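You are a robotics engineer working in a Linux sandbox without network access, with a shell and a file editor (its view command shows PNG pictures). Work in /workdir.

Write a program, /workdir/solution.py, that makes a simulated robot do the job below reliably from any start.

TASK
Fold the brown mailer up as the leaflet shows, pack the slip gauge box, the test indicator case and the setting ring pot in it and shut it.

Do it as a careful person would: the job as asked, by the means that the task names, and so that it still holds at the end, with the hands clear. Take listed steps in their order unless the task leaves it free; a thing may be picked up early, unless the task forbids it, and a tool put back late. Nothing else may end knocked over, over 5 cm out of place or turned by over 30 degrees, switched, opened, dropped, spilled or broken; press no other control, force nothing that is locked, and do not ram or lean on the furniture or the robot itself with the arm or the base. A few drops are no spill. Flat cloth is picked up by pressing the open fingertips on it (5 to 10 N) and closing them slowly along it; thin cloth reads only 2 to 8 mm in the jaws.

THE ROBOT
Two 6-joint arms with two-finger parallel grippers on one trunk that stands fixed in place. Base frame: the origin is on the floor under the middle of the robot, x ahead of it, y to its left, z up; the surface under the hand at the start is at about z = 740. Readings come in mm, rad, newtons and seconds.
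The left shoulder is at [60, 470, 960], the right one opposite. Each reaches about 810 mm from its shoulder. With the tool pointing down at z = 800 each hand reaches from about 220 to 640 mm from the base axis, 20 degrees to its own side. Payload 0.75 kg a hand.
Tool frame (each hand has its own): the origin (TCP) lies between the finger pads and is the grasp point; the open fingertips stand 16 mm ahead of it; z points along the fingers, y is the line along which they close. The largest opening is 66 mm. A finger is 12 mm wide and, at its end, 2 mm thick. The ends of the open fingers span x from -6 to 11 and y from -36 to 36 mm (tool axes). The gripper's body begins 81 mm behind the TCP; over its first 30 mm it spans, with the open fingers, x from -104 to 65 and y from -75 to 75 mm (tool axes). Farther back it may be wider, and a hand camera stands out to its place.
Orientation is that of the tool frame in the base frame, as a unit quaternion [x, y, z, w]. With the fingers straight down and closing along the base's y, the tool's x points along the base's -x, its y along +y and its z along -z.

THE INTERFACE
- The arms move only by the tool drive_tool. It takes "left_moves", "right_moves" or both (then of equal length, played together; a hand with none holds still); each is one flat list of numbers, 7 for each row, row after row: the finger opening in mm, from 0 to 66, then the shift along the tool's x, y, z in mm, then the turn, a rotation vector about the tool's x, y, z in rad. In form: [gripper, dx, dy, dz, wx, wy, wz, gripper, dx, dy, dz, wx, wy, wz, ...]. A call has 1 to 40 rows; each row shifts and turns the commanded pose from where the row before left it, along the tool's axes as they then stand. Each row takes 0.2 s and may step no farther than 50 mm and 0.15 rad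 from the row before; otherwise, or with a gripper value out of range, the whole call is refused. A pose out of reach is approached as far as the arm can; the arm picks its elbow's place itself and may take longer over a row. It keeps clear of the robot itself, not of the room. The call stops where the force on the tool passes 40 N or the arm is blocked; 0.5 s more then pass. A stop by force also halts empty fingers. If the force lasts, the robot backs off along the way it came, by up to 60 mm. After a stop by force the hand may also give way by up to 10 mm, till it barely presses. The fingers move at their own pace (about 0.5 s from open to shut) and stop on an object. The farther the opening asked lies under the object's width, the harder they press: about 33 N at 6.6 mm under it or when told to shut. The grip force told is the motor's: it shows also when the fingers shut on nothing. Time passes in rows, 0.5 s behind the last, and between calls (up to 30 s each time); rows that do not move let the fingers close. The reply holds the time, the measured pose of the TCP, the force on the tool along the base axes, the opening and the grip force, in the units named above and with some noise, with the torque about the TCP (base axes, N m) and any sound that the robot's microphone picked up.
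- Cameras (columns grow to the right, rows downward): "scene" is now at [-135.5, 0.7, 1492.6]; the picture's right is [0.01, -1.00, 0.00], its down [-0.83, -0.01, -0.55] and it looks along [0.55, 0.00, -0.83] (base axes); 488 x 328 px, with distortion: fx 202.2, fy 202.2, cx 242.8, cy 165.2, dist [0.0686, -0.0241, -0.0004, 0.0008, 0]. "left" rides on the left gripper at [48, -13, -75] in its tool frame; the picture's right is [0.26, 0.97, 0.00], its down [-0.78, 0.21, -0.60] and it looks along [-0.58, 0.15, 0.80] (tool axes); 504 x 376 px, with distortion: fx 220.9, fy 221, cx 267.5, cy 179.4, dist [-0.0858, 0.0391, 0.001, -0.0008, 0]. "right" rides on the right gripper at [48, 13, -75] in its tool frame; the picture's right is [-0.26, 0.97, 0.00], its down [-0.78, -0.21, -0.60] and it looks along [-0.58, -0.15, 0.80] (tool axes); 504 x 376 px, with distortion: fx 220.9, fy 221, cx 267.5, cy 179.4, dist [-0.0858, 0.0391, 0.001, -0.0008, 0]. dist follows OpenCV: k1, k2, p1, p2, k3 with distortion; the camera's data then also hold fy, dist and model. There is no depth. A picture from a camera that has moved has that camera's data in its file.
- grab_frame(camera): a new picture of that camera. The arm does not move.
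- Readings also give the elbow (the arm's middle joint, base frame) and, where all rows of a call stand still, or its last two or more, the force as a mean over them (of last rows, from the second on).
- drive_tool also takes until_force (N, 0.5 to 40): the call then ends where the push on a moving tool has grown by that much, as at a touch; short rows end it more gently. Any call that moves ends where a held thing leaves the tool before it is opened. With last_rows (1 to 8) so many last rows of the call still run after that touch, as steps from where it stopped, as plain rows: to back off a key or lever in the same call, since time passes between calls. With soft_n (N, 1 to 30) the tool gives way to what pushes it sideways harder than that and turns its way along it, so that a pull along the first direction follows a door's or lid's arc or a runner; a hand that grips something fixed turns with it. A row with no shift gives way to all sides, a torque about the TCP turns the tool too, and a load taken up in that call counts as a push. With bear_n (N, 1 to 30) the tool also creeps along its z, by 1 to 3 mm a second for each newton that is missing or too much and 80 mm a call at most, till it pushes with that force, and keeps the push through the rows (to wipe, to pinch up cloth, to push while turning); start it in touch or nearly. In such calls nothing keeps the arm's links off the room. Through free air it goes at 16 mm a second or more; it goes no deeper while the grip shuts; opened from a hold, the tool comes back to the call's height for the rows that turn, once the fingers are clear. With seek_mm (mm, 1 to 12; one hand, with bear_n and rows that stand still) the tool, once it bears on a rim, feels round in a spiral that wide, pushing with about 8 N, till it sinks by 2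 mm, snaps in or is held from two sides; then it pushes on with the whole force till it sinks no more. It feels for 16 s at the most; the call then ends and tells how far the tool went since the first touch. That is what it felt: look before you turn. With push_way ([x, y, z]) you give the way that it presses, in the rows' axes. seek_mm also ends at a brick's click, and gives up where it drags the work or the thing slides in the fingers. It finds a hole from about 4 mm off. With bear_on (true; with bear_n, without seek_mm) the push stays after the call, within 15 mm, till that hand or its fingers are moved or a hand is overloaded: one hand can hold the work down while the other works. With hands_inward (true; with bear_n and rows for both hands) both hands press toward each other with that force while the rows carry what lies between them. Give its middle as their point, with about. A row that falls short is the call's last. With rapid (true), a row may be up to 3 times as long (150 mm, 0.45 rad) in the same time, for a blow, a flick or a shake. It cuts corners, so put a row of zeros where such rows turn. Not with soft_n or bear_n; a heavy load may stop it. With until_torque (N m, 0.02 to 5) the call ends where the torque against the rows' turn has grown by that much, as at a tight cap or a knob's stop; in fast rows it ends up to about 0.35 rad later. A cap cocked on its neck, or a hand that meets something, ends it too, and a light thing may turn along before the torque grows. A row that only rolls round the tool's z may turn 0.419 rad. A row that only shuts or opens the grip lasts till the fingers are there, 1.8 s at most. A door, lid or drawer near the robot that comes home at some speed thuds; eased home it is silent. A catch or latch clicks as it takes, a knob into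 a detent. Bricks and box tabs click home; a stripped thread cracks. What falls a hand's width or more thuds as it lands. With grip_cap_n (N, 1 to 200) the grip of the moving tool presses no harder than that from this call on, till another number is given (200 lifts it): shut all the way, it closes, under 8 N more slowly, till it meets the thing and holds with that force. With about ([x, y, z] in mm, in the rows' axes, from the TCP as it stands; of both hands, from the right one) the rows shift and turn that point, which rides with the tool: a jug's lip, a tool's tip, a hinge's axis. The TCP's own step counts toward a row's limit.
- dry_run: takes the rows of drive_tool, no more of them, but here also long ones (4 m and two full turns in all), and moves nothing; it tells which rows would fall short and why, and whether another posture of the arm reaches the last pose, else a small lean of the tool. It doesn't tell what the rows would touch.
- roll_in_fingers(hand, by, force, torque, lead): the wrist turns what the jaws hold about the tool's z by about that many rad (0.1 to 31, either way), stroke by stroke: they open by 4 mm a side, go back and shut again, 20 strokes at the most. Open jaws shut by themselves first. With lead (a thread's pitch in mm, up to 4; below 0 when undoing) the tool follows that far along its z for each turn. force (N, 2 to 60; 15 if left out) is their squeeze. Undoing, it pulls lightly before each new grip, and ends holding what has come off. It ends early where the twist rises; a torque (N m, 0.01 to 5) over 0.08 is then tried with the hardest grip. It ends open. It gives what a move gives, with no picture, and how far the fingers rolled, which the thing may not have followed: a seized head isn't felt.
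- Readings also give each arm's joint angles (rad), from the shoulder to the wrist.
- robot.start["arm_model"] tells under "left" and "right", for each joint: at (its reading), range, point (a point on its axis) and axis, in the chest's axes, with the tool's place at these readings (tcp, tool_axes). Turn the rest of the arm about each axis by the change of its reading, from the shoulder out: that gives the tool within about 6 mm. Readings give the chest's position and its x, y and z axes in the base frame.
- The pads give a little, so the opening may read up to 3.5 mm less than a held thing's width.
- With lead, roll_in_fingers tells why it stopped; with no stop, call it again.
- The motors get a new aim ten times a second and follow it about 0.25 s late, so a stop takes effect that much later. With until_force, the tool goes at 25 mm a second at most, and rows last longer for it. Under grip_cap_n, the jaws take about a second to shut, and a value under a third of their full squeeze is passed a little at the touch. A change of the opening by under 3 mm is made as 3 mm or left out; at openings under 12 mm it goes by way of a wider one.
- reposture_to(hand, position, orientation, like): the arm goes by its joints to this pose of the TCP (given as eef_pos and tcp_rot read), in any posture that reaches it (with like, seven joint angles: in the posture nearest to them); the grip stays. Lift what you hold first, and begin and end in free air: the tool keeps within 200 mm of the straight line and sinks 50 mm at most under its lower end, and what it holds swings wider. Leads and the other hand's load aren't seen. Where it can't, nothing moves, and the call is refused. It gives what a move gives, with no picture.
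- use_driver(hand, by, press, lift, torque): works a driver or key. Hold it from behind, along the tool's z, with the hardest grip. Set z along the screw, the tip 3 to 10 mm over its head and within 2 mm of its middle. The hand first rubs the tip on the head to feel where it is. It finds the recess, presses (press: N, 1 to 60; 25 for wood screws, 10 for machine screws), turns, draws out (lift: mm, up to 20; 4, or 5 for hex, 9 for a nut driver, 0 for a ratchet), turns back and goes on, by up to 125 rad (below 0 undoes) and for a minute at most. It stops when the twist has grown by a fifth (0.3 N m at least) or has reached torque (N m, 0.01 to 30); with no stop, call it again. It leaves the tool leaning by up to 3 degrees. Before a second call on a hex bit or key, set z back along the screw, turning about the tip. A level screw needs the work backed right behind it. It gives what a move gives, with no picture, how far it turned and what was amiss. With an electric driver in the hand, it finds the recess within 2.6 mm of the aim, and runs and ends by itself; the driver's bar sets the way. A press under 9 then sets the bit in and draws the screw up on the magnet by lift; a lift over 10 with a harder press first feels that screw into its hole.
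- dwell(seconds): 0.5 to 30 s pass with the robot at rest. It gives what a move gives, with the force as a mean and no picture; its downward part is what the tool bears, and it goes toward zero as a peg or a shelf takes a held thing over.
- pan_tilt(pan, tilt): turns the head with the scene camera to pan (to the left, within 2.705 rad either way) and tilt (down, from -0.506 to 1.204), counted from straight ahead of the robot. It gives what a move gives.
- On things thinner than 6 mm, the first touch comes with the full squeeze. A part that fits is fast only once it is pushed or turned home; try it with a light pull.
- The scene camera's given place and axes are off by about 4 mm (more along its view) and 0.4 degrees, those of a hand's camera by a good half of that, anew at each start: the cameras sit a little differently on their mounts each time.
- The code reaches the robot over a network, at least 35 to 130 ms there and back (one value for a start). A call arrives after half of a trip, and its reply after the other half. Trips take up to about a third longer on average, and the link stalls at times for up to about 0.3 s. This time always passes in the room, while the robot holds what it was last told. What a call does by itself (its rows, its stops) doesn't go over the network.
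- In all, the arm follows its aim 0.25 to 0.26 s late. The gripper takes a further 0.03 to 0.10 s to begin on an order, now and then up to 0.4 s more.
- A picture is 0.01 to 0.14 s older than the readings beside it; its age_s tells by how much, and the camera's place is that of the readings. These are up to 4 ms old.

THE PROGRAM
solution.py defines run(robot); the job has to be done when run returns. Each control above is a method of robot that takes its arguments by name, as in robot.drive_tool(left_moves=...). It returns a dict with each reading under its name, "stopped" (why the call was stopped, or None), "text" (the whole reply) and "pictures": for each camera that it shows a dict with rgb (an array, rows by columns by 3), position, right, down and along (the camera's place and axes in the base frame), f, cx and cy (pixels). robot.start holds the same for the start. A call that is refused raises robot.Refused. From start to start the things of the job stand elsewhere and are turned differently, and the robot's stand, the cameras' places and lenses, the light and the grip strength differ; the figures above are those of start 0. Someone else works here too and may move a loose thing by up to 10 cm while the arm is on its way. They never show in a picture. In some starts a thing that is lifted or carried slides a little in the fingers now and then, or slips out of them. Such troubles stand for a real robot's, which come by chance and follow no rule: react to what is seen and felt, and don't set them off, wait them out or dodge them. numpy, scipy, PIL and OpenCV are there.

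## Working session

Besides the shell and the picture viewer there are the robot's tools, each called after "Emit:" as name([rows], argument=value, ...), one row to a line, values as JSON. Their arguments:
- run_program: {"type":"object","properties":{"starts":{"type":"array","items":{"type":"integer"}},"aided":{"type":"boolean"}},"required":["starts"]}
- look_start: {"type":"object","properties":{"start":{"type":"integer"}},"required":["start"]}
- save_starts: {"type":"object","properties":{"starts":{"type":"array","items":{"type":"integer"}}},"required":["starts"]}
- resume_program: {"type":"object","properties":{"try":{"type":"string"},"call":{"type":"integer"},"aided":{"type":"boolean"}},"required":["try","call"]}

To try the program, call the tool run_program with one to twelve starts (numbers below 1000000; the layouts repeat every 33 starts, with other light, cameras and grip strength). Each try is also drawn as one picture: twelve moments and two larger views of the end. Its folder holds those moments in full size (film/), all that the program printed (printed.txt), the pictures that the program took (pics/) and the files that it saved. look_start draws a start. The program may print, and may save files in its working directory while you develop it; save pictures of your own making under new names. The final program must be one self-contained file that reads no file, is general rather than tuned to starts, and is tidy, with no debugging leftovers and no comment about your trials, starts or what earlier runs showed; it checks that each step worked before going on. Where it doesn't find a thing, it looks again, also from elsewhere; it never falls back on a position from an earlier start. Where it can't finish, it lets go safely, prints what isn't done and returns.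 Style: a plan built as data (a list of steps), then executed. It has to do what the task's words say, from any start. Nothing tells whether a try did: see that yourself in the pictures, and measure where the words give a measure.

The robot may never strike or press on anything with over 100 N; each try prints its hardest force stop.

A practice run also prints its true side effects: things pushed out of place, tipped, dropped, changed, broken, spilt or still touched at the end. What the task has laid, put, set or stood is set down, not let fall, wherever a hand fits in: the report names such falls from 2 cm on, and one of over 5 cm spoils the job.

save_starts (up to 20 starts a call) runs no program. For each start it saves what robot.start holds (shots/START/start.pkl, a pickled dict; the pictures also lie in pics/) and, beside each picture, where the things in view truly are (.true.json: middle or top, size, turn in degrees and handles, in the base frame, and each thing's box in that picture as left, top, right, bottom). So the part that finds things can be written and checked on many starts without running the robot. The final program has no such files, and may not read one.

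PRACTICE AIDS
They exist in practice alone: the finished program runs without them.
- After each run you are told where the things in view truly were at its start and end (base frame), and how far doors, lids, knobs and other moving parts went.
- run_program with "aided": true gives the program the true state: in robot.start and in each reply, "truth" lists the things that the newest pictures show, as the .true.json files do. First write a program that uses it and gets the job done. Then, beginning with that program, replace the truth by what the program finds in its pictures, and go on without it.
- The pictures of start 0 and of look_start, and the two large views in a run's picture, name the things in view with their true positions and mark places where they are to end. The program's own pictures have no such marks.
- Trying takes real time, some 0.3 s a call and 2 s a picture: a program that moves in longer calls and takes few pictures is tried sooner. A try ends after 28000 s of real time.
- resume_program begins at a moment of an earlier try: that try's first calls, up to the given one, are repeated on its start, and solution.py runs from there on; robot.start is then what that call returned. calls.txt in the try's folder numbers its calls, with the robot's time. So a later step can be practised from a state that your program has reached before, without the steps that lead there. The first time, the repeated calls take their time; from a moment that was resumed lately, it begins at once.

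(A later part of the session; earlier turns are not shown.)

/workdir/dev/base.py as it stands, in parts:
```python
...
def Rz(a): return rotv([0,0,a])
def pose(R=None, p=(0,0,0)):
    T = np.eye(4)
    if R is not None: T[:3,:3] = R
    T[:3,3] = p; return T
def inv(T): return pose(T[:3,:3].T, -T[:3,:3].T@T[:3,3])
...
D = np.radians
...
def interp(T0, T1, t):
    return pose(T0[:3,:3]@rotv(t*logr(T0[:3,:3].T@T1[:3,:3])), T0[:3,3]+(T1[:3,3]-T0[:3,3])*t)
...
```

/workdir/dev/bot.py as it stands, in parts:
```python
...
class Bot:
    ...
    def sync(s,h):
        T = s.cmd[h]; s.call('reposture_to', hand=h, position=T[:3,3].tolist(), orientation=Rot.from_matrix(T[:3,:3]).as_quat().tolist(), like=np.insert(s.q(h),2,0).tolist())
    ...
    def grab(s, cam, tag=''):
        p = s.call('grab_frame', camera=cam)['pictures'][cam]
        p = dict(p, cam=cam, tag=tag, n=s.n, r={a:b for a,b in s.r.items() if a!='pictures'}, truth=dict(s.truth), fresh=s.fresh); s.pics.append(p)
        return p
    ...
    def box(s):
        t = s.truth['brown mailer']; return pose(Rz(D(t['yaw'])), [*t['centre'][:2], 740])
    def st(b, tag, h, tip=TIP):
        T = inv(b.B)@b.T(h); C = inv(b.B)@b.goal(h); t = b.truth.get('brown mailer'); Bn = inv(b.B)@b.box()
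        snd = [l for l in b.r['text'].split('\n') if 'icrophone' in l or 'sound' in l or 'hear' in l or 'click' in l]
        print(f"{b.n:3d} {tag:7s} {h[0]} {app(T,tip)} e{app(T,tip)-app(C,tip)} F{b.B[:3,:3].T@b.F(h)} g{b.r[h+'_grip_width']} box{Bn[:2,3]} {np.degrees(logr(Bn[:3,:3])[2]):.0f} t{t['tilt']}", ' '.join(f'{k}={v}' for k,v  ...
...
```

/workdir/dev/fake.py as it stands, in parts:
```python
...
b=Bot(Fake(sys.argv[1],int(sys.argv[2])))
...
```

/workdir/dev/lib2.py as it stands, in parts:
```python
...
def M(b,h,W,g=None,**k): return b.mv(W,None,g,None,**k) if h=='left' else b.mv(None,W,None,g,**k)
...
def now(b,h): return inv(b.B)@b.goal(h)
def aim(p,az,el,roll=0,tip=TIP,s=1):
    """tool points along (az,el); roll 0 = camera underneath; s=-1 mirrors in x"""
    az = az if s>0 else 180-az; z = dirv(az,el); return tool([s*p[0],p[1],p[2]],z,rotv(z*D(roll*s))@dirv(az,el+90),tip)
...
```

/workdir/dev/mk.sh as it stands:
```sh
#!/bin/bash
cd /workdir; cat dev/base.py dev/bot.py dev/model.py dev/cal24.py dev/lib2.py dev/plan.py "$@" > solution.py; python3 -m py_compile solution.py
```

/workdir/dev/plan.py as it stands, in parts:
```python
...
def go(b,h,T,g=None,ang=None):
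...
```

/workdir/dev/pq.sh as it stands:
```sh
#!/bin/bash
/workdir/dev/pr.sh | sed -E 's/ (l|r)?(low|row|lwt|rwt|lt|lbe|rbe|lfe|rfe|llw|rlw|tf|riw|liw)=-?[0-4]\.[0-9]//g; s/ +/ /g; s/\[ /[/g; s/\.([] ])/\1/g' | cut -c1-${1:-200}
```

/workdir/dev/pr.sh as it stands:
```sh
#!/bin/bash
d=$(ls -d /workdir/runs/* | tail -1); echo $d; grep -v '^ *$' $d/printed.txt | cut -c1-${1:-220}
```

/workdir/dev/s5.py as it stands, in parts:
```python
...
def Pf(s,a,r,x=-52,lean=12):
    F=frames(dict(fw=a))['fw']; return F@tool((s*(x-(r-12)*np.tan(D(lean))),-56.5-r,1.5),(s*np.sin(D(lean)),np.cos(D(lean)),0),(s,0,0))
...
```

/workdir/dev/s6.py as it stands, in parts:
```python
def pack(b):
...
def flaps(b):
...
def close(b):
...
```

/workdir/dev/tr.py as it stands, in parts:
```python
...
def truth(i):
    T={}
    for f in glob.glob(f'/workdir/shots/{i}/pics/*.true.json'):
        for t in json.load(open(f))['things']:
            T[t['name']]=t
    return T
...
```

```bash
cd /workdir; for f in s1a s2 s3 s4 s5 s6 e27 e28 e29 cal24 fake coll flat; do echo "#### $f"; cat dev/$f.py; done
```

```text
#### s1a
def open_up(b):
    h='left'
    go(b,h,aim((24,-125,110),90,85,-90),30); go(b,'right',aim((10,85,80),240,48),0); b.grab('right')
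    press(b,1,(10,85,3),240,48,0,f=20); b.st('hold','right'); b.B = b.box()
    lift(b,h,(24,56.5,0),270,166,66,P=10,T=2.3,roll=-90,el=(85,66),dr=1,st=6.5); b.grab('right'); b.st('rest',h)
    a=b.now('back wall',24); e=max(a+8,32)
    def G(a,e,r=23):
        F=frames(dict(bw=a,fw=e-a)); return inv(F['bw'])@F['fw']@aim((45-(r-23)*.47,-56.5-r,1.5),65,0,-90)
    M(b,h,[G(a,e,75),G(a,e)],34); b.st('at',h); M(b,h,G(a,e),0,settle=4); b.st('shut',h)
    unpress(b,1,50); M(b,'right',aim((120,130,150),240,48)); b.grab('right'); b.st('free',h)
    for p in ([(a*.7,40),(a*.3,50)],[(0,60),(0,72)],[(0,55),(0,42)]):
        M(b,h,[G(*x) for x in p]); b.st(str(p[-1]),h)
    M(b,h,G(0,42),25,settle=2); M(b,h,G(0,42,100)); b.grab('right'); b.st('end',h)
#### s2
def over(a): return np.interp(a,[134,142,152,160],[170,400,600,620])
def back(b,top=157,wait=20):
    h='right'; b.B=b.box(); a0=b.now('back wall',21); o=(75,45,-45)
    def R(a,r=None,off=0,T=None):
        r=r or np.interp(a,[30,80,115,135],[195,100,50,45]); f=(over(a) if T is None else T)/r*np.interp(a,[a0,62],[0,1])
        return aim(spot(dict(bw=a),'bw',(-65,56.5+r,-off)),235,np.interp(a,[85,150],[20,60])), f*A([0,-np.sin(D(a)),np.cos(D(a))])
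    go(b,'left',aim((-165,-15,50),*o),0); go(b,h,aim((-40,290,42),235,20),0); b.grab(h)
    H=hold(b,'left',aim((-165,-15,3),*o),22)
    M(b,h,[aim((-65,238,50),235,20)]); b.st('under',h)
    for aa in ((30,40,50),(60,70,80),(90,100,110),(120,130),(137,142,147),(152,top)):
        M(b,h,[R(a) for a in aa]); b.st(f'a{aa[-1]}',h)
    b.call('dwell',seconds=wait); b.st('held',h); b.st('held','left'); b.trim[h]*=0
    M(b,h,[R(a,45,T=170*(a-90)/60) for a in (150,135,120,105,90)]+[R(78,45,15,0),aim((10,170,90),235,35)]); b.grab(h); b.st('rest',h)
    b.mv([H,sh(H,50*UP)]); b.st('up','left')
#### s3
def front(b,top=157,wait=20):
    h='left'; b.B=b.box(); o=(165,56,0); a0=b.now('front wall',30)
    def R(a,r=None,off=0,T=None):
        r=r or np.interp(a,[90,115,135],[44,46,44]); f=(over(a) if T is None else T)/r*np.interp(a,[a0,65],[0,1])
        return aim(spot(dict(fw=a),'fw',(45,-56.5-r,-off)),70,np.interp(a,[60,150],[38,62])), f*A([0,np.sin(D(a)),np.cos(D(a))])
    go(b,h,aim((40,-150,50),70,40),0); go(b,'right',aim((115,5,45),*o),0); M(b,h,aim((42,-125,12),70,40)); b.grab(h)
    H=aim((90,14,3),*o); M(b,'right',[sh(H,8*UP)]); M(b,'right',[H,(H,-22*UP)],step=4); b.st('hold','right')
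    M(b,h,aim((45,-101,6),70,40)); b.st('under',h)
    for aa in ((30,45,60,75,90,105,120,130),(137,142,147),(152,top)):
        M(b,h,[R(a) for a in aa]); b.st(f'a{aa[-1]}',h)
    b.call('dwell',seconds=wait); b.st('held',h)
    M(b,h,[R(a,44,T=170*(a-90)/60) for a in (150,135,120,105,90)]+[R(78,44,15,0),aim((20,-150,110),70,45)]); b.grab(h); b.st('rest',h)
    b.mv(None,[H,sh(H,-130*H[:3,2])])
def turn(b,G):
    h='left'; b.B=b.box(); P=lambda z,y=0: aim((-35,-56.5+y,z),90,88,-90)
    go(b,'right',inv(b.B)@tool((330,-330,960),(0,0,-1),(-1,0,0))); go(b,h,P(90,-8),30); M(b,h,P(30)); M(b,h,P(30),0,settle=4); b.st('grip',h)
    M(b,h,[inv(b.B)@interp(b.B,G,t)@P(31) for t in np.linspace(0,1,10)]); b.B=G; M(b,h,P(30),25,settle=2); M(b,h,P(120,-20)); b.grab(h); b.st('turned',h)
#### s4
def tray(b,x,y):
    h='left'; b.B=np.eye(4); t=dict(yaw=-93,centre=[473,246]); T0=pose(Rz(D(t['yaw'])),[*t['centre'][:2],740]); print(t)
    P=lambda z: tool((-68.5,0,z),(0,0,-1),(0,-1,0)); far={k:0 for k in ABBR}
    b.B=b.box(); go(b,h,inv(b.B)@T0@P(50),24); b.B=np.eye(4); b.grab(h); M(b,h,T0@P(14)); b.learn(h); M(b,h,T0@P(5.5)); M(b,h,T0@P(5.5),0,settle=4); print(b.r['left_grip_width'],b.F(h))
    G=pose(Rz(D(-90)),[x,y,740]); V=sh(T0,[x-T0[0,3],0,0])
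    M(b,h,[V@P(5.5),G@P(5.5)],step=20); print(b.r['left_grip_width'],b.F(h)); M(b,h,G@P(5.5),20,settle=2); M(b,h,G@P(80)); b.grab(h); print(b.truth.get('outgoing tray')); b.trim[h]*=0; b.B=b.box()
def ears(b,s,top=145,wait=20):
    h=HAND[s]; o=HAND[-s]; b.B=b.box(); w=dict(fw=b.now('front wall',80),bw=b.now('back wall',80)); m=A([s,1,1])
    H=aim((-25,0,5),45,68,135,s=s); go(b,o,sh(H,70*UP),0); hold(b,o,H,20); b.B=b.box()
    for n,t,az in (('rfe',-1,180),('rbe',1,165)):
        def R(e,u=43,off=0,T=70):
            F=frames(dict(w,**{n:e}))[n]; return aim(app(F,(95+u,t*(56.5+18),-2-off)),az,42,90,s=s), m*F[:3,2]*T/u*np.clip(e/15,0,1)
        Q=lambda x,y,z=19: aim((x,t*y,z),az,42,90,s=s); go(b,h,Q(150,125,40),0); M(b,h,[Q(122,120),Q(128,85)]); b.st('at',h)
        for ee in (range(0,91,15),(105,120,135,top)): M(b,h,[R(e) for e in ee]); b.st(f'e{ee[-1]}',h)
        b.call('dwell',seconds=wait); b.st('held',h)
        M(b,h,[R(e,T=70*(e-80)/70) for e in (130,110,95,80)]+[R(70,43,30,0)]); b.grab(h); b.st('rest',h)
    M(b,o,[H,sh(H,80*UP)]); go(b,o,aim((-200,-40,170),20,65,0,s=s))
#### s5
def Wp(s,x,z,lean,tilt,g,f=(0,0),y=0):
    R=Ry(D(lean*s))@aim((0,0,0),90,90-tilt,0)[:3,:3]; tip=A([3,np.sign(-R[0,1]*s)*g/2,16]); return pose(R,A([s*x,y,z])-R@tip),A([s*f[0],0,f[1]]),g
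def Pf(s,a,r,x=-52,lean=12):
    F=frames(dict(fw=a))['fw']; return F@tool((s*(x-(r-12)*np.tan(D(lean))),-56.5-r,1.5),(s*np.sin(D(lean)),np.cos(D(lean)),0),(s,0,0))
def Pw(s,ow,ro,rho,lean,tilt,g,Mo=100,Mr=0,off=0):
    F=frames(dict(row=ow,rwt=ro/2,riw=ro/2)); p=app(F['riw'],(158.2+rho,0,-off)); h=app(F['rwt'],(154.7,0,1.5)); n=F['riw'][:3,2]
    if Mr: f=np.linalg.solve([[-p[2],p[0]-98.3],[-(p[2]-h[2]),p[0]-h[0]]],[Mo,Mr]) if ro>=60 else n[[0,2]]*Mr/(rho+4)
    else: f=n[[0,2]]*Mo/(rho+60)
    return Wp(s,p[0],p[2],lean,tilt,g,f)
def wall(b,s):
    h=HAND[s]; o=HAND[-s]; b.B=b.box(); a=b.now('front wall',75); I=np.interp; tl=lambda t: hinge((-208*s,0,0),(0,-s,0),t)
    go(b,h,Pw(s,14,0,90,45,0,0)[0],0); go(b,o,Pf(s,a,85),30); M(b,o,Pf(s,a,14)); M(b,o,Pf(s,a,14),0,settle=4); b.st('grip',o)
    M(b,o,[Pf(s,89,14),tl(5)@Pf(s,89,14)]); b.grab(h); b.st('tilt',o)
    M(b,h,[Pw(s,4,0,65,45,0,0,0),Pw(s,4,0,36,45,0,0,0)]); b.st('under',h)
    H=Pf(s,89,14); M(b,o,[H,(H,-12*UP)],step=6); b.st('hold',o)
    tip=lambda: A([3,np.sign(-now(b,h)[0,1]*s)*b.g[h]/2,16])
    for aa in ((15,25,35,45),(55,65,75,85)):
        M(b,h,[Pw(s,a,I(a,[10,40],[0,30]),36,I(a,[10,90],[45,15]),0,I(a,[40,90],[0,40]),I(a,[10,40],[0,120])) for a in aa]); b.st(f'a{aa[-1]}',h,tip())
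    for aa in ((40,50),(60,75),(90,),(105,),(120,),(135,)):
        M(b,h,[Pw(s,90,a,I(a,[90,135],[36,30]),I(a,[30,135],[15,0]),I(a,[30,85],[0,25]),I(a,[30,90],[40,56]),100,90) for a in aa]); b.st(f'r{aa[-1]}',h,tip())
        if aa[-1] in (90,135): b.grab(o)
    if b.now(h+' inner wall')+b.now(h+' wall top')<115: return
    def Sq(lean,g,z=9,x=100.3):
        R=Ry(D(lean*s))@aim((0,0,0),90,65,0)[:3,:3]; t=A([3,-np.sign(-R[0,1]*s)*g/2,16]); up=max(0,-lean)
        return pose(R,A([s*(x-4+45*np.tan(D(up))),0,z])-R@t)
    M(b,h,[(Sq(0,44,22),(0,0,0),44),(Sq(0,36,12),(0,0,0),36),(Sq(0,32,9),(0,0,0),32)],settle=2); b.st('low',h,tip())
    w=lambda: b.r[h+'_grip_width']
    M(b,h,Sq(0,26),0,settle=5); b.st('shut',h,tip()); print(b.r[h+'_gripper_force'])
    for lean in (-6,6,-6,0):
        M(b,h,Sq(lean,w()),0,settle=2); b.st(f'l{lean}',h,tip())
    b.grab(o); M(b,h,Wp(s,94.8-15,16,0,25,30),settle=3); b.st('open',h); M(b,h,Wp(s,94.8-15,90,0,25,30,y=-25)); b.grab(h); b.st('up',h)
    M(b,o,H); M(b,o,H,24,settle=2); M(b,o,Pf(s,89,85)); b.grab(h); b.st('free',o)
#### s6
def pack(b):
    h='left'
    for name,x,y,w,dep in (('setting ring pot',1,-12,42,13),('slip gauge box',49,8,42,10),('test indicator case',-47,8,46,10)):
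        b.B=b.box(); t=b.truth[name]; yaw=-90 if 'pot' in name else t['yaw']; I=inv(b.B)@pose(Rz(D(yaw-90)),[*t['centre'][:2],744])
        G=lambda z: aim((0,0,21-dep+z),90,65,0); P=pose(None,(x,y,3))
        go(b,h,I@G(70),w+18); b.grab(h); t=b.truth[name]; yaw=-90 if 'pot' in name else t['yaw']; I=inv(b.B)@pose(Rz(D(yaw-90)),[*t['centre'][:2],744])
        M(b,h,I@G(20)); b.learn(h); M(b,h,I@G(0)); M(b,h,I@G(0),0,settle=4); b.st('grip',h); M(b,h,I@G(110)); b.st('lift',h); b.trim[h]*=0
        go(b,h,sh(P@G(80),[0,-20,0])); M(b,h,P@G(25)); b.learn(h); M(b,h,P@G(-1),step=8); b.st('down',h); M(b,h,P@G(0),w+5,settle=2); b.st('open',h)
        M(b,h,[P@G(15),sh(P@G(110),[0,-30,0])]); b.grab(h); b.trim[h]*=0; t=b.truth[name]; print(app(inv(b.box()),t['centre']),t['yaw'],t.get('tilt'))
def Fl(H,R,u,n,g,f=(0,0)):
    """H: hinge frame (x along the flat flap, z toward the fold); front fingertip at (u,n)"""
    tip=A([3,np.sign(R[:,1]@H[:3,2])*g/2,16]); return pose(R,app(H,(u,0,n))-R@tip),H[:3,:3]@[f[0],0,f[1]],g
def flapframe(b,n,L=None):
    F=frames(dict(bw=b.now('back wall',89),lid=b.now('lid',0) if L is None else L))['lid']
    if n=='tuck': return F@pose(Rz(D(90)),(15,219,1.5)),F[:3,:3]@tool((0,0,0),(-np.sin(D(20)),-np.cos(D(20)),0),(1,0,0))[:3,:3]
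    return F@pose(Rz(D(90-90*n)),(87*n,173,1.5)),F[:3,:3]@tool((0,0,0),(-n*np.cos(D(15)),-np.sin(D(15)),0),(0,-1,0))[:3,:3]
def fold(b,h,n,Mo):
    H,R=flapframe(b,n); I=np.interp
    def W(w):
        c,s=np.cos(D(w)),np.sin(D(w)); r=32; d=I(w,[0,45,90,150],[8,4,1.5,2]); nn=r*s-d*c
        return Fl(H,R,r*c+d*s,nn,I(w,[0,70,95],[10,nn+16,nn+4]),Mo/r*I(w,[0,15],[0,1])*A([-s,c]))
    go(b,h,Fl(H,R,75,-25,10)[0],10); M(b,h,Fl(H,R,32,-20,10)); b.st('at',h)
    for ww in ((0,15,30,45),(60,75,90),(105,120,135,150)): M(b,h,[W(w) for w in ww]); b.st(f'w{ww[-1]}',h)
    T=Fl(H,R,-30,3,0)[0]; M(b,h,T,0,settle=4); b.st('shut',h); return H,R,T
def flaps(b):
    b.B=b.box(); H,R=flapframe(b,-1); go(b,'right',aim((200,-40,200),170,65,0)); go(b,'left',Fl(H,R,75,18,36)[0],36); M(b,'left',Fl(H,R,-30,18,36)); T=Fl(H,R,-30,0,0)[0]; M(b,'left',T,0,settle=4); M(b,'left',(T,-8*UP)); b.st('hold','left')
    H2,R2,T2=fold(b,'right','tuck',170); b.call('dwell',seconds=20); M(b,'right',[Fl(H2,R2,-30,20,26),Fl(H2,R2,-20,40,50),Fl(H2,R2,40,45,55)]); b.grab('right'); b.st('rest','right')
    H3,R3,T3=fold(b,'right',1,110); M(b,'right',(T3,-8*UP)); M(b,'left',T); M(b,'left',Fl(H,R,-30,12,24),settle=2); M(b,'left',Fl(H,R,75,12,24)); b.grab('left')
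    H,R,T=fold(b,'left',-1,110); L0=b.now('lid',0); hg=lambda L: hinge(spot(dict(bw=b.now('back wall',89)),'lid',(0,109.5,1.5)),(1,0,0),L-L0)
    f=lambda L: A([0,np.interp(L,[0,12,25],[0,-2,0]),np.interp(L,[0,20,55],[-6,-4,-2])])
    for LL in ((5,15,25),(35,45,55)): b.mv([(hg(L)@T,f(L)) for L in LL],[(hg(L)@T3,f(L)) for L in LL]); b.st(f'L{LL[-1]}','left')
    b.call('dwell',seconds=20); b.mv([hg(45)@T,hg(32)@T],[hg(45)@T3,hg(32)@T3])
    b.mv(*[[(hg(32)@Fl(X,Y,u,n,g)[0],(0,0,0),g) for u,n,g in ((-30,20,26),(-20,40,48),(50,42,50))] for X,Y in ((H,R),(H3,R3))]); b.grab('left'); b.grab('right'); b.st('rest','left')
def close(b):
    b.B=b.box(); w=b.now('back wall',89); L0=b.now('lid',32); t0=b.now('tuck flap',98); I=np.interp
    def Aa(L,off=0,f=None):
        F=frames(dict(bw=w,lid=L))['lid']; return aim(app(F,(35,109.5+85,-off)),160,60,0),F[:3,2]*(I(L,[L0,60],[0,2]) if f is None else f)
    def Bb(L,t,off=0,f=0):
        F=frames(dict(bw=w,lid=L,tuck=t))['tuck']; return aim(app(F,(-35,219+22,-off)),55,42,0),F[:3,2]*f
    go(b,'right',Aa(L0,25)[0],0); go(b,'left',Bb(60,t0,40)[0],0)
    M(b,'right',[Aa(L) for L in (L0,42,52,60)]); b.grab('left'); b.st('L60','right')
    M(b,'left',[Bb(60,t0),Bb(60,112,0,2)],step=10); b.st('guide','left')
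    for L,t in ((66,112),(72,108)): b.mv(Bb(L,t,0,2),Aa(L)); b.st(f'L{L}','right')
    M(b,'left',sh(Bb(72,108)[0],[-20,-40,40])); b.st('away','left')
    for L,f in ((80,3),(86,5),(90,8),(90,14)): M(b,'right',Aa(L,0,f),settle=2); b.st(f'L{L}','right')
    M(b,'right',[Aa(90,0,0),Aa(90,80,0)]); b.grab('right'); b.grab('left'); b.call('dwell',seconds=10); b.st('end','right')
#### e27
def main(b):
    b.sync('left'); b.sync('right'); b.grab('scene'); b.grab('left'); b.grab('right'); b.B = b.box()
    back(b); front(b); turn(b,pose(Rz(D(-90)),[400,-40,740])); ears(b,1); ears(b,-1)
#### e28
def main(b):
    b.sync('left'); b.sync('right'); b.grab('right'); b.grab('left'); b.B = b.box(); go(b,'left',aim((-200,-40,170),20,65,0)); wall(b,-1)
    b.B=np.eye(4); go(b,'left',look_at('left',A([330,300,1000.]),(356,331,750),(1,0,0)),66) if 0 else None
#### e29
def main(b):
    b.sync('left'); b.sync('right'); b.grab('right'); b.grab('left'); b.B = b.box()
    for n,c,y in (('setting ring pot',(278,332),-90),('slip gauge box',(439,305),-86),('test indicator case',(356,331),-95)): b.truth.setdefault(n,dict(centre=[*c,754],yaw=y))
    go(b,'right',aim((200,-40,200),170,65,0)); pack(b); flaps(b); close(b)
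#### cal24
OFF = {'left': D(A([0,0.75,-1.09,-0.64,1.55,0.09])), 'right': D(A([0.52,0.12,-0.02,-1.1,-0.35,-2.35]))}
B0 = pose(Rz(D(-87.3)),[348,-95.7,740])
#### fake
"""offline check of solution.py: kinematics/limits only"""
import sys,pickle,numpy as np
ns={}; exec(open('/workdir/solution.py').read(),ns); globals().update({k:v for k,v in ns.items() if k[0]!='_'})
class Fake:
    def __init__(s,run,n):
        L=pickle.load(open(f'/workdir/runs/{run}/log.pkl','rb'))['log']; s.start={}; [s.start.update(l[3]) for l in L[:n+1 or None]]; s.T={h:Tof(s.start,h) for h in SIDE}; s.q={h:qof(s.start,h) for h in SIDE}; s.rows=0
    def rep(s):
        r=dict(s.start,stopped=None,text='',pictures={c:{} for c in('left','right','scene')})
        for h in SIDE:
            q=ik(h,s.T[h],s.q[h])
            if q is None: raise RuntimeError('cmd unreachable')
            s.q[h]=q; r[h+'_joint angles']=np.insert(q,2,0); r[h+'_eef_pos']=s.T[h][:3,3]; r[h+'_tcp_rot']=Rot.from_matrix(s.T[h][:3,:3]).as_quat()
        return r
    def drive_tool(s,**k):
        for h in SIDE:
            for row in np.reshape(k.get(h+'_moves',[]),(-1,7)):
                assert np.linalg.norm(row[1:4])<=50 and np.linalg.norm(row[4:])<=0.15,(h,row)
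                s.T[h]=s.T[h]@pose(rotv(row[4:]),row[1:4]); s.rep()
        return s.rep()
    def __getattr__(s,n): return lambda **k: s.rep()
import io,contextlib,traceback
import collections
b=Bot(Fake(sys.argv[1],int(sys.argv[2])))
if len(sys.argv)>3:
    x,y,a=map(float,sys.argv[3:6]); b.box=lambda: pose(Rz(D(a)),[x,y,740])
try:
    o=io.StringIO()
    with contextlib.redirect_stdout(o): main(b)
    print('ok',b.n,'calls',[l for l in o.getvalue().split('\n') if 'singular' in l][:3])
except Exception as e: print(''.join(traceback.format_exc().splitlines(True)[-12:]),b.n)
#### coll
import os; _d=os.path.dirname(os.path.abspath(__file__))
for _f in ('base.py','bot.py','model.py'): exec(open(_d+'/'+_f).read())
from scipy.ndimage import distance_transform_edt as edt, map_coordinates
from scipy.spatial import cKDTree
SD={}
for n,(_,_,_,P) in PAN.items():
    im=np.zeros((900,900),np.uint8); cv2.fillPoly(im,[np.round((A(P)+450)*16).astype(np.int32)],1,shift=4); SD[n]=edt(im==0)
def loft(a,b,st=5):
    (x0,x1,y0,y1,z0),(X0,X1,Y0,Y1,z1)=a,b; out=[]; n=int(abs(z1-z0)/st)+1
    for i,t in enumerate(np.linspace(0,1,n+1)):
        xa,xb,ya,yb,z=A(a)*(1-t)+A(b)*t
        X,Y=np.meshgrid(np.linspace(xa,xb,int(abs(xb-xa)/st)+2),np.linspace(ya,yb,int(abs(yb-ya)/st)+2)); m=np.ones(X.shape,bool)
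        if 0<i<n: m[1:-1,1:-1]=0
        out.append(np.c_[X[m],Y[m],0*X[m]+z])
    return np.vstack(out)
FING=np.vstack([loft((-2,8,0,2,16),(-21,16,2,22,-32),3),loft((-21,16,2,22,-32),(-29,19,4,26,-55)),loft((-29,19,4,26,-55),(-30,20,4,30,-81))])
BODY={'rail':loft((-38,29,-75,75,-81),(-38,29,-75,75,-105),7),'block':loft((-104,0,-26,26,-100),(-104,0,-26,26,-160),7),'cam':loft((29,65,-30,30,-72),(29,65,-30,30,-111),7),'body':loft((-35,35,-40,40,-105),(-35,35,-40,40,-225),8)}
def parts(g,skip=12):
    F=FING[FING[:,2]<16-skip]
    return dict(BODY,fp=F+[0,g/2,0],fm=(F+[0,g/2,0])*[1,-1,1])
B0=pose(Rz(D(-90)),[385,-20,740])
def clear(T,g,ang,skip=12,B=B0,other=None,ign=(),BT=np.eye(4)):
    """min clearance of the gripper (box frame) -> sorted [(d,part,what)]"""
    F=frames(ang); out=[]
    for k,P in parts(g,skip).items():
        W=app(T,P); best=(W[:,2].min(),k,'table'); Wb=app(B,W)
        ds=np.hypot(np.maximum(Wb[:,0]-178,0),np.maximum(Wb[:,2]-865,0)).min(); best=min(best,(ds,k,'stand'))
        for n in PAN:
            if n in ign: continue
            Q=app(inv(BT@F[n]),W); d=np.hypot(map_coordinates(SD[n],[Q[:,1]+450,Q[:,0]+450],order=0,mode='nearest'),np.maximum(np.abs(Q[:,2]-1.5)-1.5,0)).min()
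            best=min(best,(d,k,n))
        if other is not None: best=min(best,(other.query(W)[0].min(),k,'other'))
        out.append(best)
    return sorted(out)
def cloud(T,g): return cKDTree(app(T,np.vstack(list(parts(g,0).values()))))
def reach(h,T,B=B0):
    q=ik(h,B@T)
    if q is None: return -1,None
    return min((q-QLO).min(),(QHI-q).min(),q[2]-0.8,q[4]-0.1),q
def show(tag,h,T,g,ang,**k):
    c=clear(T,g,ang,**k); m,q=reach(h,T,k.get('B',B0))
    print(f"{tag:10s} m={m:.2f} q={None if q is None else np.round(q,1).tolist()}",' '.join(f'{p}/{w}={d:.0f}' for d,p,w in c[:3]))
exec(open(_d+'/lib2.py').read())
def touch(ang,names,u,R,g=0,tip=TIP):
    F=frames(ang)[names[0]]; T=pose(R,app(F,[*u,0])-R@tip); P=np.vstack(list(parts(g,-1).values())); Q=app(inv(F)@T,P)
    ins=np.zeros(len(Q),bool)
    for n in names: ins|=map_coordinates(SD[n],[Q[:,1]+450,Q[:,0]+450],order=0,mode='nearest')==0
    ins&=Q[:,2]<40
    k=np.argmax(np.where(ins,Q[:,2],-1e9)); return sh(T,-Q[k,2]*F[:3,2]),Q[k]
def search(h,p,angs,azs,els,rolls=range(-150,151,30),g=0,n=5,B=B0,skip=25,ign=(),mm=0.15,**k):
    res=[]
    for az in azs:
      for el in els:
        for roll in rolls:
          T=aim(p,az,el,roll); m,q=reach(h,T,B)
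          if m<mm: continue
          c=min(min(x for x in clear(T,g,a,B=B,skip=skip,ign=ign,**k) if x[2]!='table' or x[1][0]!='f') for a in angs); res.append((round(c[0]),az,el,roll,round(float(m),2),'/'.join(c[1:])))
    print(h,p,*sorted(res)[::-1][:n],sep='\n  ')
#### flat
from scipy.ndimage import map_coordinates
HALF = [(0,-99.3),(4,-100),(7.4,-102.5),(9.6,-106),(10.5,-109.6),(95,-109.6),None,(95,-108),(123,-105.2),(146.4,-92),(146.4,-62),None,(153,-54),(208.5,-51.1),(208.5,-40),None,(208.5,-19),(208.5,19),None,(208.5,40),(208.5,51.1),(153,54),None,(146.4,62),(146.4,92),(123,105.2),(99,107.5),None,(99,115.7),(106,121.4),(114,130),(122,142),(130.5,158),(130.5,197.5),(88,212),None,(82,222),(82,246),(80.5,253),(76.5,259.5),(70.5,263.7),(63,265),(0,265)]
def edge_points(step=5):
    segs = [(A(a,float),A(b,float)) for a,b in zip(HALF,HALF[1:]) if a and b]
    for y in (-30,30):
        q = [(89.0,y-12.2),(89.0,y+12.2),(93.6,y+12.2),(93.6,y-12.2)]
        segs += [(A(q[i]),A(q[(i+1)%4])) for i in range(4)]
    P,N = [],[]
    for a,b in segs:
        L = np.linalg.norm(b-a); n = max(1,int(L/step)); d = (b-a)/L
        for t in (np.arange(n)+0.5)/n:
            p = a+(b-a)*t
            for s in (1,-1): P.append([s*p[0],p[1],3]); N.append([s*d[1],-d[0],0])
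    return A(P),A(N)
EP,EN = edge_points()
def score(p):
    im = p['rgb'].astype(np.float32); g = im.sum(2)/3
    return (im[...,0]-im[...,2]), g
def fit_flat(p, T, P=None, N=None, verbose=False):
    """T: blank -> camera"""
    if P is None: P,N = EP,EN
    s,g = score(p); s = cv2.GaussianBlur(s,(0,0),0.7); H,W = s.shape
    hi = np.percentile(s[s>20],60) if (s>20).any() else 50
    for rng in (28,22,16,12,8,6,4,3,3,3):
        eye = inv(T)[:3,3]; Q = P.copy(); near = ((eye-P)*N).sum(1)>0; Q[near,2] = 0.0
        C = app(T,Q); uv = project(p,C); tg = np.cross([0,0,1],N)
        t2 = project(p,app(T,Q+tg))-uv; n2 = np.c_[t2[:,1],-t2[:,0]]; n2 /= np.linalg.norm(n2,axis=1)[:,None]+1e-9
        n2 *= np.sign(((project(p,app(T,Q+N))-uv)*n2).sum(1))[:,None]
        k = np.arange(-rng-3,rng+3.01,0.5); S = uv[:,None]+n2[:,None]*k[None,:,None]
        v = map_coordinates(s,[S[...,1],S[...,0]],order=1,cval=np.nan); gv = map_coordinates(g,[S[...,1],S[...,0]],order=1,cval=0)
        d = v[:,:-8]-v[:,8:]; good = (v[:,:-8]>0.5*hi)&(v[:,8:]<-10)&(gv[:,8:]>55)
        d1 = v[:,3:-5]-v[:,5:-3]; kk = k[4:-4]
        w = np.where(good,np.nan_to_num(d1),0)*np.exp(-0.5*(kk/rng)**2); j = w.argmax(1); i = np.arange(len(P))
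        ok = (w[i,j]>0)&(C[:,2]>20)&(np.abs(C[:,:2]).max(1)<1.5*C[:,2])
        ww = np.maximum(np.nan_to_num(d1),0)**2*(np.abs(kk[None]-kk[j][:,None])<=2.01); off = (ww*kk).sum(1)/(ww.sum(1)+1e-9)
        if ok.sum()<20: return None
        cols = [project(p,C+np.eye(3)[a]*0.1)-uv for a in range(3)]+[project(p,C+np.cross(np.eye(3)[a],C)*1e-3)-uv for a in range(3)]
        J = np.stack([(c*n2).sum(1) for c in cols],-1)[ok]*[10,10,10,1e3,1e3,1e3]; r = off[ok]; x = np.zeros(6)
        for it in range(8):
            e = r-J@x; wt = 1/(1+(e/max(0.6,rng/4))**2)
            Hh = J.T@(J*wt[:,None]); x = np.linalg.solve(Hh+np.diag([1,1,1,1e4,1e4,1e4])*rng*0.003, J.T@(wt*r))
        T = pose(rotv(x[3:]),x[:3])@T
    return dict(T=T,n=int(ok.sum()),rms=float(np.median(np.abs(r-J@x))),H=Hh,ok=ok,off=off,uv=uv)
```

```bash
cd /workdir; cat > dev/e29.py <<'E'
def shift(b,G,s=1):
    h=HAND[-s]; b.B=b.box(); a=b.now('front wall',89); P=lambda r: Pf(s,a,r,-30,0)
    go(b,h,P(85),30); M(b,h,P(30)); M(b,h,P(30),0,settle=4); b.st('grip',h)
    M(b,h,[inv(b.B)@interp(b.B,G,t)@P(30) for t in np.linspace(0,1,4)]); b.B=G; M(b,h,P(30),25,settle=2); M(b,h,P(100)); b.grab(h); b.st('moved',h)
def main(b):
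    b.sync('left'); b.sync('right'); b.grab('right'); b.grab('left'); b.B = b.box()
    for n,c,y in (('setting ring pot',(278,332),-90),('slip gauge box',(439,305),-86),('test indicator case',(356,331),-95)): b.truth.setdefault(n,dict(centre=[*c,754],yaw=y))
    go(b,'right',aim((200,-40,200),170,65,0)); shift(b,pose(Rz(D(-90)),[380,20,740])); pack(b)
E
dev/mk.sh dev/s5.py dev/s6.py dev/e29.py; python3 dev/fake.py 051_start24 37 380 20 -90
```

```text
ok 50 calls []
```

Emit:
resume_program(try="051_start24", call=217, aided=true)

```text
start 24: the program ran to its end; ended at 579 s after 50 calls; force stops 0; side effects: parcel tray was pushed out of place; picture: runs/052_start24/film.png
truly, at the start (base frame, mm): brown mailer middle [348.0, -96.0, 741.0], turned -87.0 degrees; slip gauge box middle [553.0, 241.0, 754.0], turned -89.0 degrees; brown mailer inside top [352.0, -96.0, 743.0], turned -87.0 degrees; test indicator case middle [473.0, 246.0, 754.0], turned -98.0 degrees; setting ring pot middle [395.0, 250.0, 754.0], turned -93.0 degrees; outgoing tray middle [473.0, 246.0, 747.0], turned -93.0 degrees; red banana plug middle [552.0, 345.0, 746.0], turned -90.0 degrees; red banana plug middle [552.0, 385.0, 746.0], turned -90.0 degrees; yellow banana plug middle [552.0, 430.0, 746.0], turned -90.0 degrees; brown mailer front wall middle [265.0, -99.0, 741.0], turned to 0.0 degrees (shut 90.0, open 0.0); brown mailer left front ear middle [261.0, 20.0, 741.0], turned to -0.0 degrees (shut 90.0, open 0.0); brown mailer left outer wall middle [342.0, 29.0, 741.0], turned to -0.0 degrees (shut 90.0, open 0.0); brown mailer left inner wall middle [340.0, 88.0, 741.0], turned to 0.0 degrees (shut 90.0, open 0.0); brown mailer left wall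 top middle [341.0, 59.0, 741.0], turned to 0.0 degrees (shut 90.0, open 0.0); brown mailer right front ear middle [272.0, -219.0, 741.0], turned to -0.0 degrees (shut 90.0, open 0.0); brown mailer back wall middle [431.0, -92.0, 741.0], turned to -0.0 degrees (shut 90.0, open 0.0)
truly, at the end (base frame, mm): brown mailer middle [384.0, 11.0, 741.0], turned -91.0 degrees; slip gauge box middle [391.0, -32.0, 753.0], turned -1.0 degrees; brown mailer inside top [388.0, 11.0, 743.0], turned -91.0 degrees; test indicator case middle [397.0, 61.0, 753.0], turned -18.0 degrees; setting ring pot middle [371.0, 17.0, 753.0], turned 2.0 degrees; brown mailer lid middle [443.0, 10.0, 849.0], turned to -1.5 degrees (shut 90.0, open 0.0); brown mailer left wall top middle [386.0, 106.0, 795.0], turned to 80.0 degrees (shut 90.0, open 0.0); brown mailer left lid wing middle [446.0, 116.0, 851.0], turned to -0.1 degrees (shut 90.0, open 0.0); brown mailer tuck flap middle [446.0, 10.0, 927.0], turned to 0.8 degrees (shut 90.0, open 0.0); brown mailer left inner wall middle [386.0, 103.0, 770.0], turned to 99.1 degrees (shut 90.0, open 0.0); brown mailer left front ear middle [354.0, 107.0, 767.0], turned to 89.5 degrees (shut 90.0, open 0.0); brown mailer front wall middle [327.0, 13.0, 768.0], turned to 89.4 degrees (shut 90.0, open 0.0); brown mailer left outer wall middle [386.0, 110.0, 768.0], turned to 89.5 degrees (shut 90.0, open 0.0); brown mailer back wall middle [440.0, 10.0, 768.0], turned to 89.3 degrees (shut 90.0, open 0.0); brown mailer right wall top middle [381.0, -84.0, 795.0], turned to 80.2 degrees (shut 90.0, open 0.0); brown mailer right lid wing middle [440.0, -96.0, 851.0], turned to 0.2 degrees (shut 90.0, open 0.0)
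truly, parts that move: brown mailer front wall turns from 90 (shut) to 0 (open) degrees: 0 at the start, 0 to 89.4 on the way, 89.4 at the end; brown mailer left front ear turns from 90 (shut) to 0 (open) degrees: -0 at the start, -0 to 91.5 on the way, 89.5 at the end; brown mailer left outer wall turns from 90 (shut) to 0 (open) degrees: -0 at the start, -0 to 90.5 on the way, 89.5 at the end; brown mailer left inner wall turns from 90 (shut) to 0 (open) degrees: 0 at the start, 0 to 110.5 on the way, 99.1 at the end; brown mailer left wall top turns from 90 (shut) to 0 (open) degrees: 0 at the start, 0 to 99.2 on the way, 80 at the end; brown mailer right front ear turns from 90 (shut) to 0 (open) degrees: -0 at the start, -0 to 89.5 on the way, 89.5 at the end; brown mailer back wall turns from 90 (shut) to 0 (open) degrees: -0 at the start, -0 to 89.3 on the way, 89.3 at the end; brown mailer right wall top turns from 90 (shut) to 0 (open) degrees: 80.1 at the start, 80.1 to 80.2 on the way, 80.2 at the end
```

```bash
cd /workdir; dev/pq.sh 160
```

```text
/workdir/runs/052_start24
 9 grip l [-29.7 -56.8 30.8] e[0.3 0.1 -0.7] F[0.2 0.2 4.4] g2.0 box[0 0] 0 t0 lwt=80 rwt=80 lfe=90 rfe=90 liw=99 low=90 riw=99 row=90 fw=89 bw=89 
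 13 moved l [-30 -57.9 100.8] e[0 0 -0.7] F[-0.2 0.2 -1.7] g25.0 box[0 1] 0 t0 lwt=80 rwt=80 lfe=90 rfe=90 liw=99 low=90 fw=89 bw=89 
 19 grip l [-312.2 -101.7 11.3] e[-0.2 1.3 -0.7] F[-0.5 0.8 2.4] g41.0 box[0 0] 0 t0 lwt=80 rwt=80 rfe=90 liw=99 low=90 riw=99 row=90 
 20 lift l [-311.9 -103.9 120.9] e[0.1 -0.9 -1.1] F[-0.4 0.7 -2.7] g41.0 box[0 0] 0 t0 lwt=80 rwt=80 rfe=90 liw=99 low=90 riw=99 row=90 
 23 down l [4.1 -11 13 ] e[3.1 1 3 ] F[-0.9 0.4 0.1] g41.0 box[0 0] 0 t0 lwt=80 rwt=80 rfe=90 liw=99 low=90 riw=99 row=90 fw=89 bw=89 
 24 open l [3.9 -10 12.8] e[2.9 2 1.8] F[-0 0.2 -0.3] g46.8 box[0 0] 0 t0 lwt=80 rwt=80 rfe=90 liw=99 low=90 riw=99 row=90 fw=89 bw=89 
[3 -10 13] -1.0 0
 31 grip l [-285.7 58.2 13.8] e[-0.7 0.2 -1.2] F[-0.4 1 3.8] g41.3 box[0 0] 0 t0 lwt=80 rwt=80 rfe=90 liw=99 low=90 riw=99 row=90 
 32 lift l [-286.2 57.4 122.9] e[-1.2 -0.6 -2.1] F[0.2 0.7 -3.4] g41.3 box[0 0] 0 t0 lwt=80 rwt=80 rfe=90 liw=99 low=90 riw=99 row=90 
 35 down l [51.7 9.1 17.8] e[2.7 1.1 4.8] F[-4.8 -1.9 3.6] g41.3 box[5 4] -2 t0 lwt=80 rwt=80 rfe=90 liw=99 riw=99 row=90 fw=89 bw=89 rbe=90 
 36 open l [51.3 10.6 17.5] e[2.3 2.6 3.5] F[-0.4 -0 -0 ] g47.6 box[9 3] -1 t0 lwt=80 rwt=80 rfe=90 liw=99 riw=99 row=90 fw=89 bw=89 rbe=90 
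[42.9 7.7 13 ] -1.0 0
 43 grip l [-320.8 -34.7 14 ] e[-1.3 -1.1 -1 ] F[-1.1 0.4 5.4] g45.2 box[0 0] 0 t0 lwt=80 rwt=80 rfe=90 liw=99 low=90 riw=99 row=90 
 44 lift l [-318.2 -33.9 122.4] e[1.3 -0.3 -2.6] F[0.7 0.3 -2.4] g45.2 box[0 0] 0 t0 lwt=80 rwt=80 rfe=90 liw=99 low=90 riw=99 row=90 
 47 down l [-42.1 19.3 29.6] e[4.9 11.3 16.6] F[-6 -1.6 17.3] g45.6 box[0 0] 0 t0 lwt=80 rwt=80 rfe=90 liw=99 low=90 riw=99 row=90 fw=89 bw=89 
 48 open l [-42.3 14.4 20.9] e[4.7 6.4 6.9] F[0.7 1.1 3.6] g50.7 box[0 0] 0 t0 lwt=80 rwt=80 rfe=90 liw=99 low=90 riw=99 row=90 fw=89 bw=89 
[-50.2 12.1 13 ] -18.0 0
```

View /workdir/runs/052_start24/film.png

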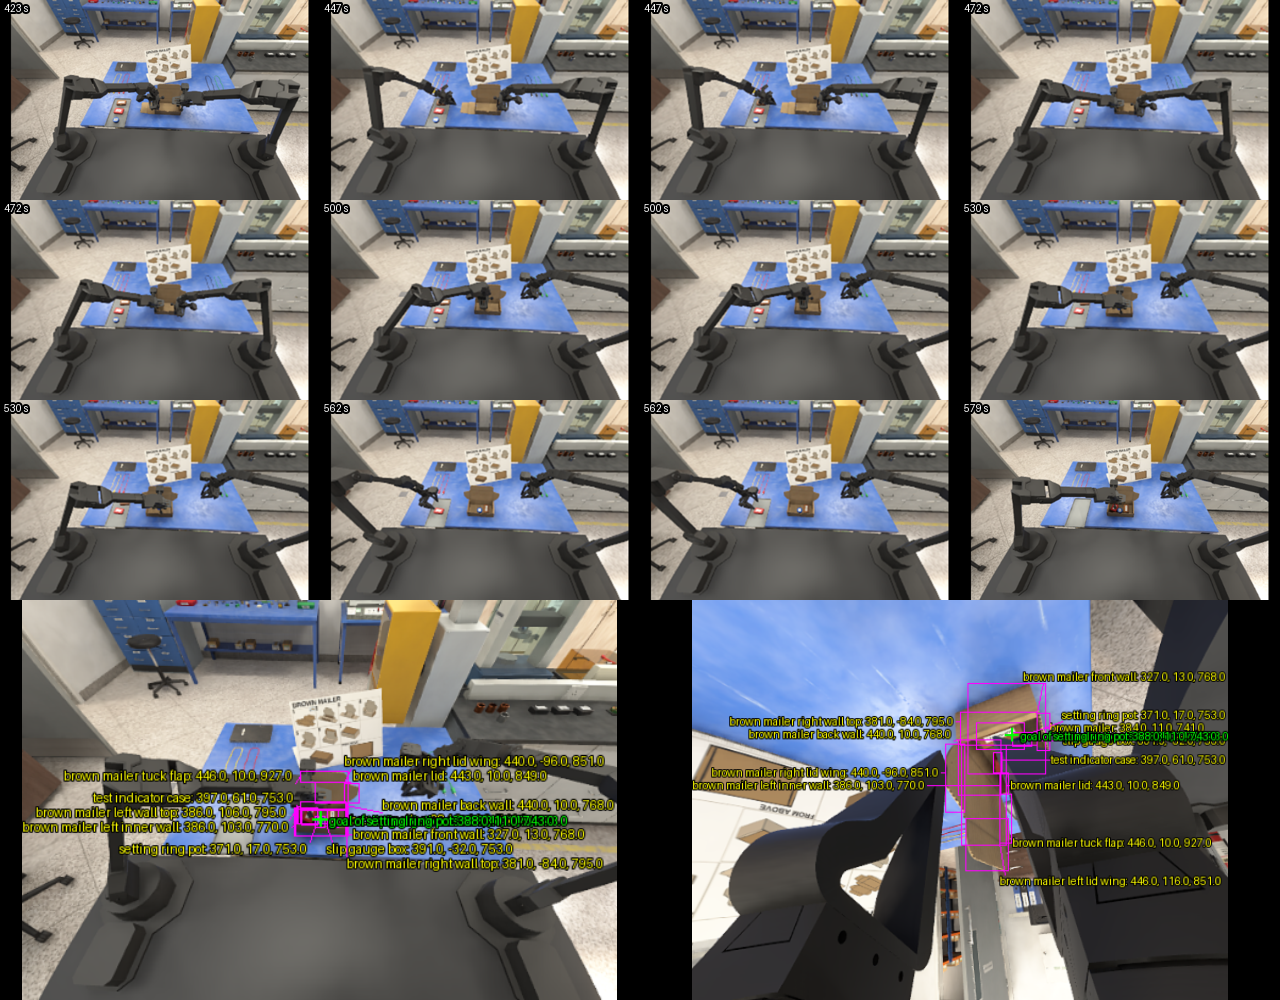

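```bash
cd /workdir; cat dev/mont.py | head -30; ls runs/052_start24/pics; python3 dev/mont.py 052_start24 3 1 3: 
```

```text
#!/usr/bin/env python3
"""mont.py RUN [cols] [scale] [sel...] : montage of a run's pictures -> /tmp/m.png"""
import sys,pickle,glob,cv2,numpy as np
run=sorted(glob.glob('/workdir/runs/*'))[-1] if sys.argv[1]=='-' else glob.glob(f'/workdir/runs/{sys.argv[1]}*')[0]
cols=int(sys.argv[2]) if len(sys.argv)>2 else 3
sc=float(sys.argv[3]) if len(sys.argv)>3 else 1
P=pickle.load(open(run+'/log.pkl','rb'))['pics']
idx=list(range(len(P)))
if len(sys.argv)>4:
    idx=[]
    for a in sys.argv[4:]:
        if a in('left','right','scene'): idx+=[i for i,p in enumerate(P) if p['cam']==a]
        elif ':' in a: idx+=eval(f'list(range(len(P)))[{a}]')
        else: idx.append(int(a)%len(P))
ims=[]
for i in idx:
    p=P[i]; im=np.ascontiguousarray(p['rgb'][:,:,::-1])
    if p['cam']=='scene':
        h,w=im.shape[:2]; im=im[h//2-66:h//2+66,w//2-88:w//2+88] if not p.get('full') else im
    else: im=cv2.rotate(im,cv2.ROTATE_180)
    im=cv2.resize(im,(int(504*sc),int(376*sc)),interpolation=cv2.INTER_CUBIC if sc>=1 else cv2.INTER_AREA)
    cv2.putText(im,f"{i} #{p['n']} {p['cam'][0]} {p['tag']}",(3,16),0,0.55,(0,255,255),2); ims.append(im)
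while len(ims)%cols: ims.append(ims[0]*0)
cv2.imwrite('/tmp/m.png',np.vstack([np.hstack(ims[i:i+cols]) for i in range(0,len(ims),cols)]))
264_left.json
264_left.png
267_right.json
267_right.png
268_left.json
268_left.png
278_left.json
278_left.png
281_left.json
281_left.png
292_left.json
292_left.png
294_left.json
294_left.png
304_left.json
304_left.png
307_left.json
307_left.png
317_left.json
317_left.png
```

View /tmp/m.png

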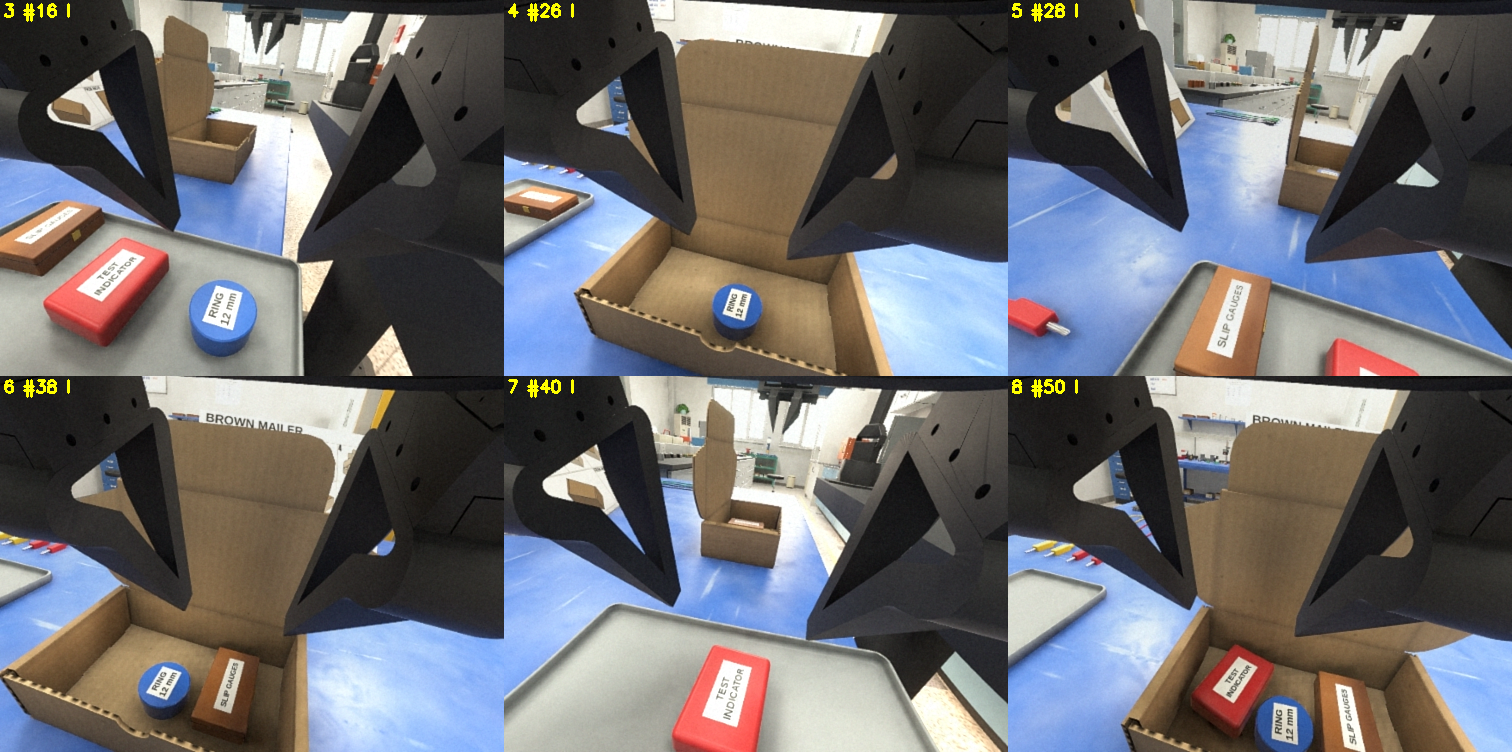

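```bash
cd /workdir
cat > dev/e30.py <<'E'
def main(b):
    b.sync('left'); b.sync('right'); b.grab('right'); b.grab('left'); b.B = b.box()
    flaps(b); close(b)
E
dev/mk.sh dev/s5.py dev/s6.py dev/e30.py; python3 dev/fake.py 052_start24 49; tail -3 runs/052_start24/calls.txt
```

```text
Traceback (most recent call last):
  File "/workdir/dev/fake.py", line 28, in <module>
    with contextlib.redirect_stdout(o): main(b)
                                        ~~~~^^^
  File "<string>", line 379, in main
  File "<string>", line 357, in flaps
  File "<string>", line 352, in fold
  File "<string>", line 280, in go
RuntimeError: go: unreachable right None
 9
265 576.9 s drive_tool
266 578.3 s drive_tool
267 578.5 s grab_frame
```

```bash
cd /workdir; sed -i 's/(-np.sin(D(20)),-np.cos(D(20)),0),(1,0,0))/(-np.sin(D(32)),-np.cos(D(32)),0),(1,0,0))/; s/pose(Rz(D(90)),(15,219,1.5))/pose(Rz(D(90)),(5,219,1.5))/' dev/s6.py; dev/mk.sh dev/s5.py dev/s6.py dev/e30.py; python3 dev/fake.py 052_start24 49
```

```text
Traceback (most recent call last):
  File "/workdir/dev/fake.py", line 28, in <module>
    with contextlib.redirect_stdout(o): main(b)
                                        ~~~~^^^
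  File "<string>", line 379, in main
  File "<string>", line 357, in flaps
  File "<string>", line 352, in fold
  File "<string>", line 294, in go
RuntimeError: go: no path right None
 9
```

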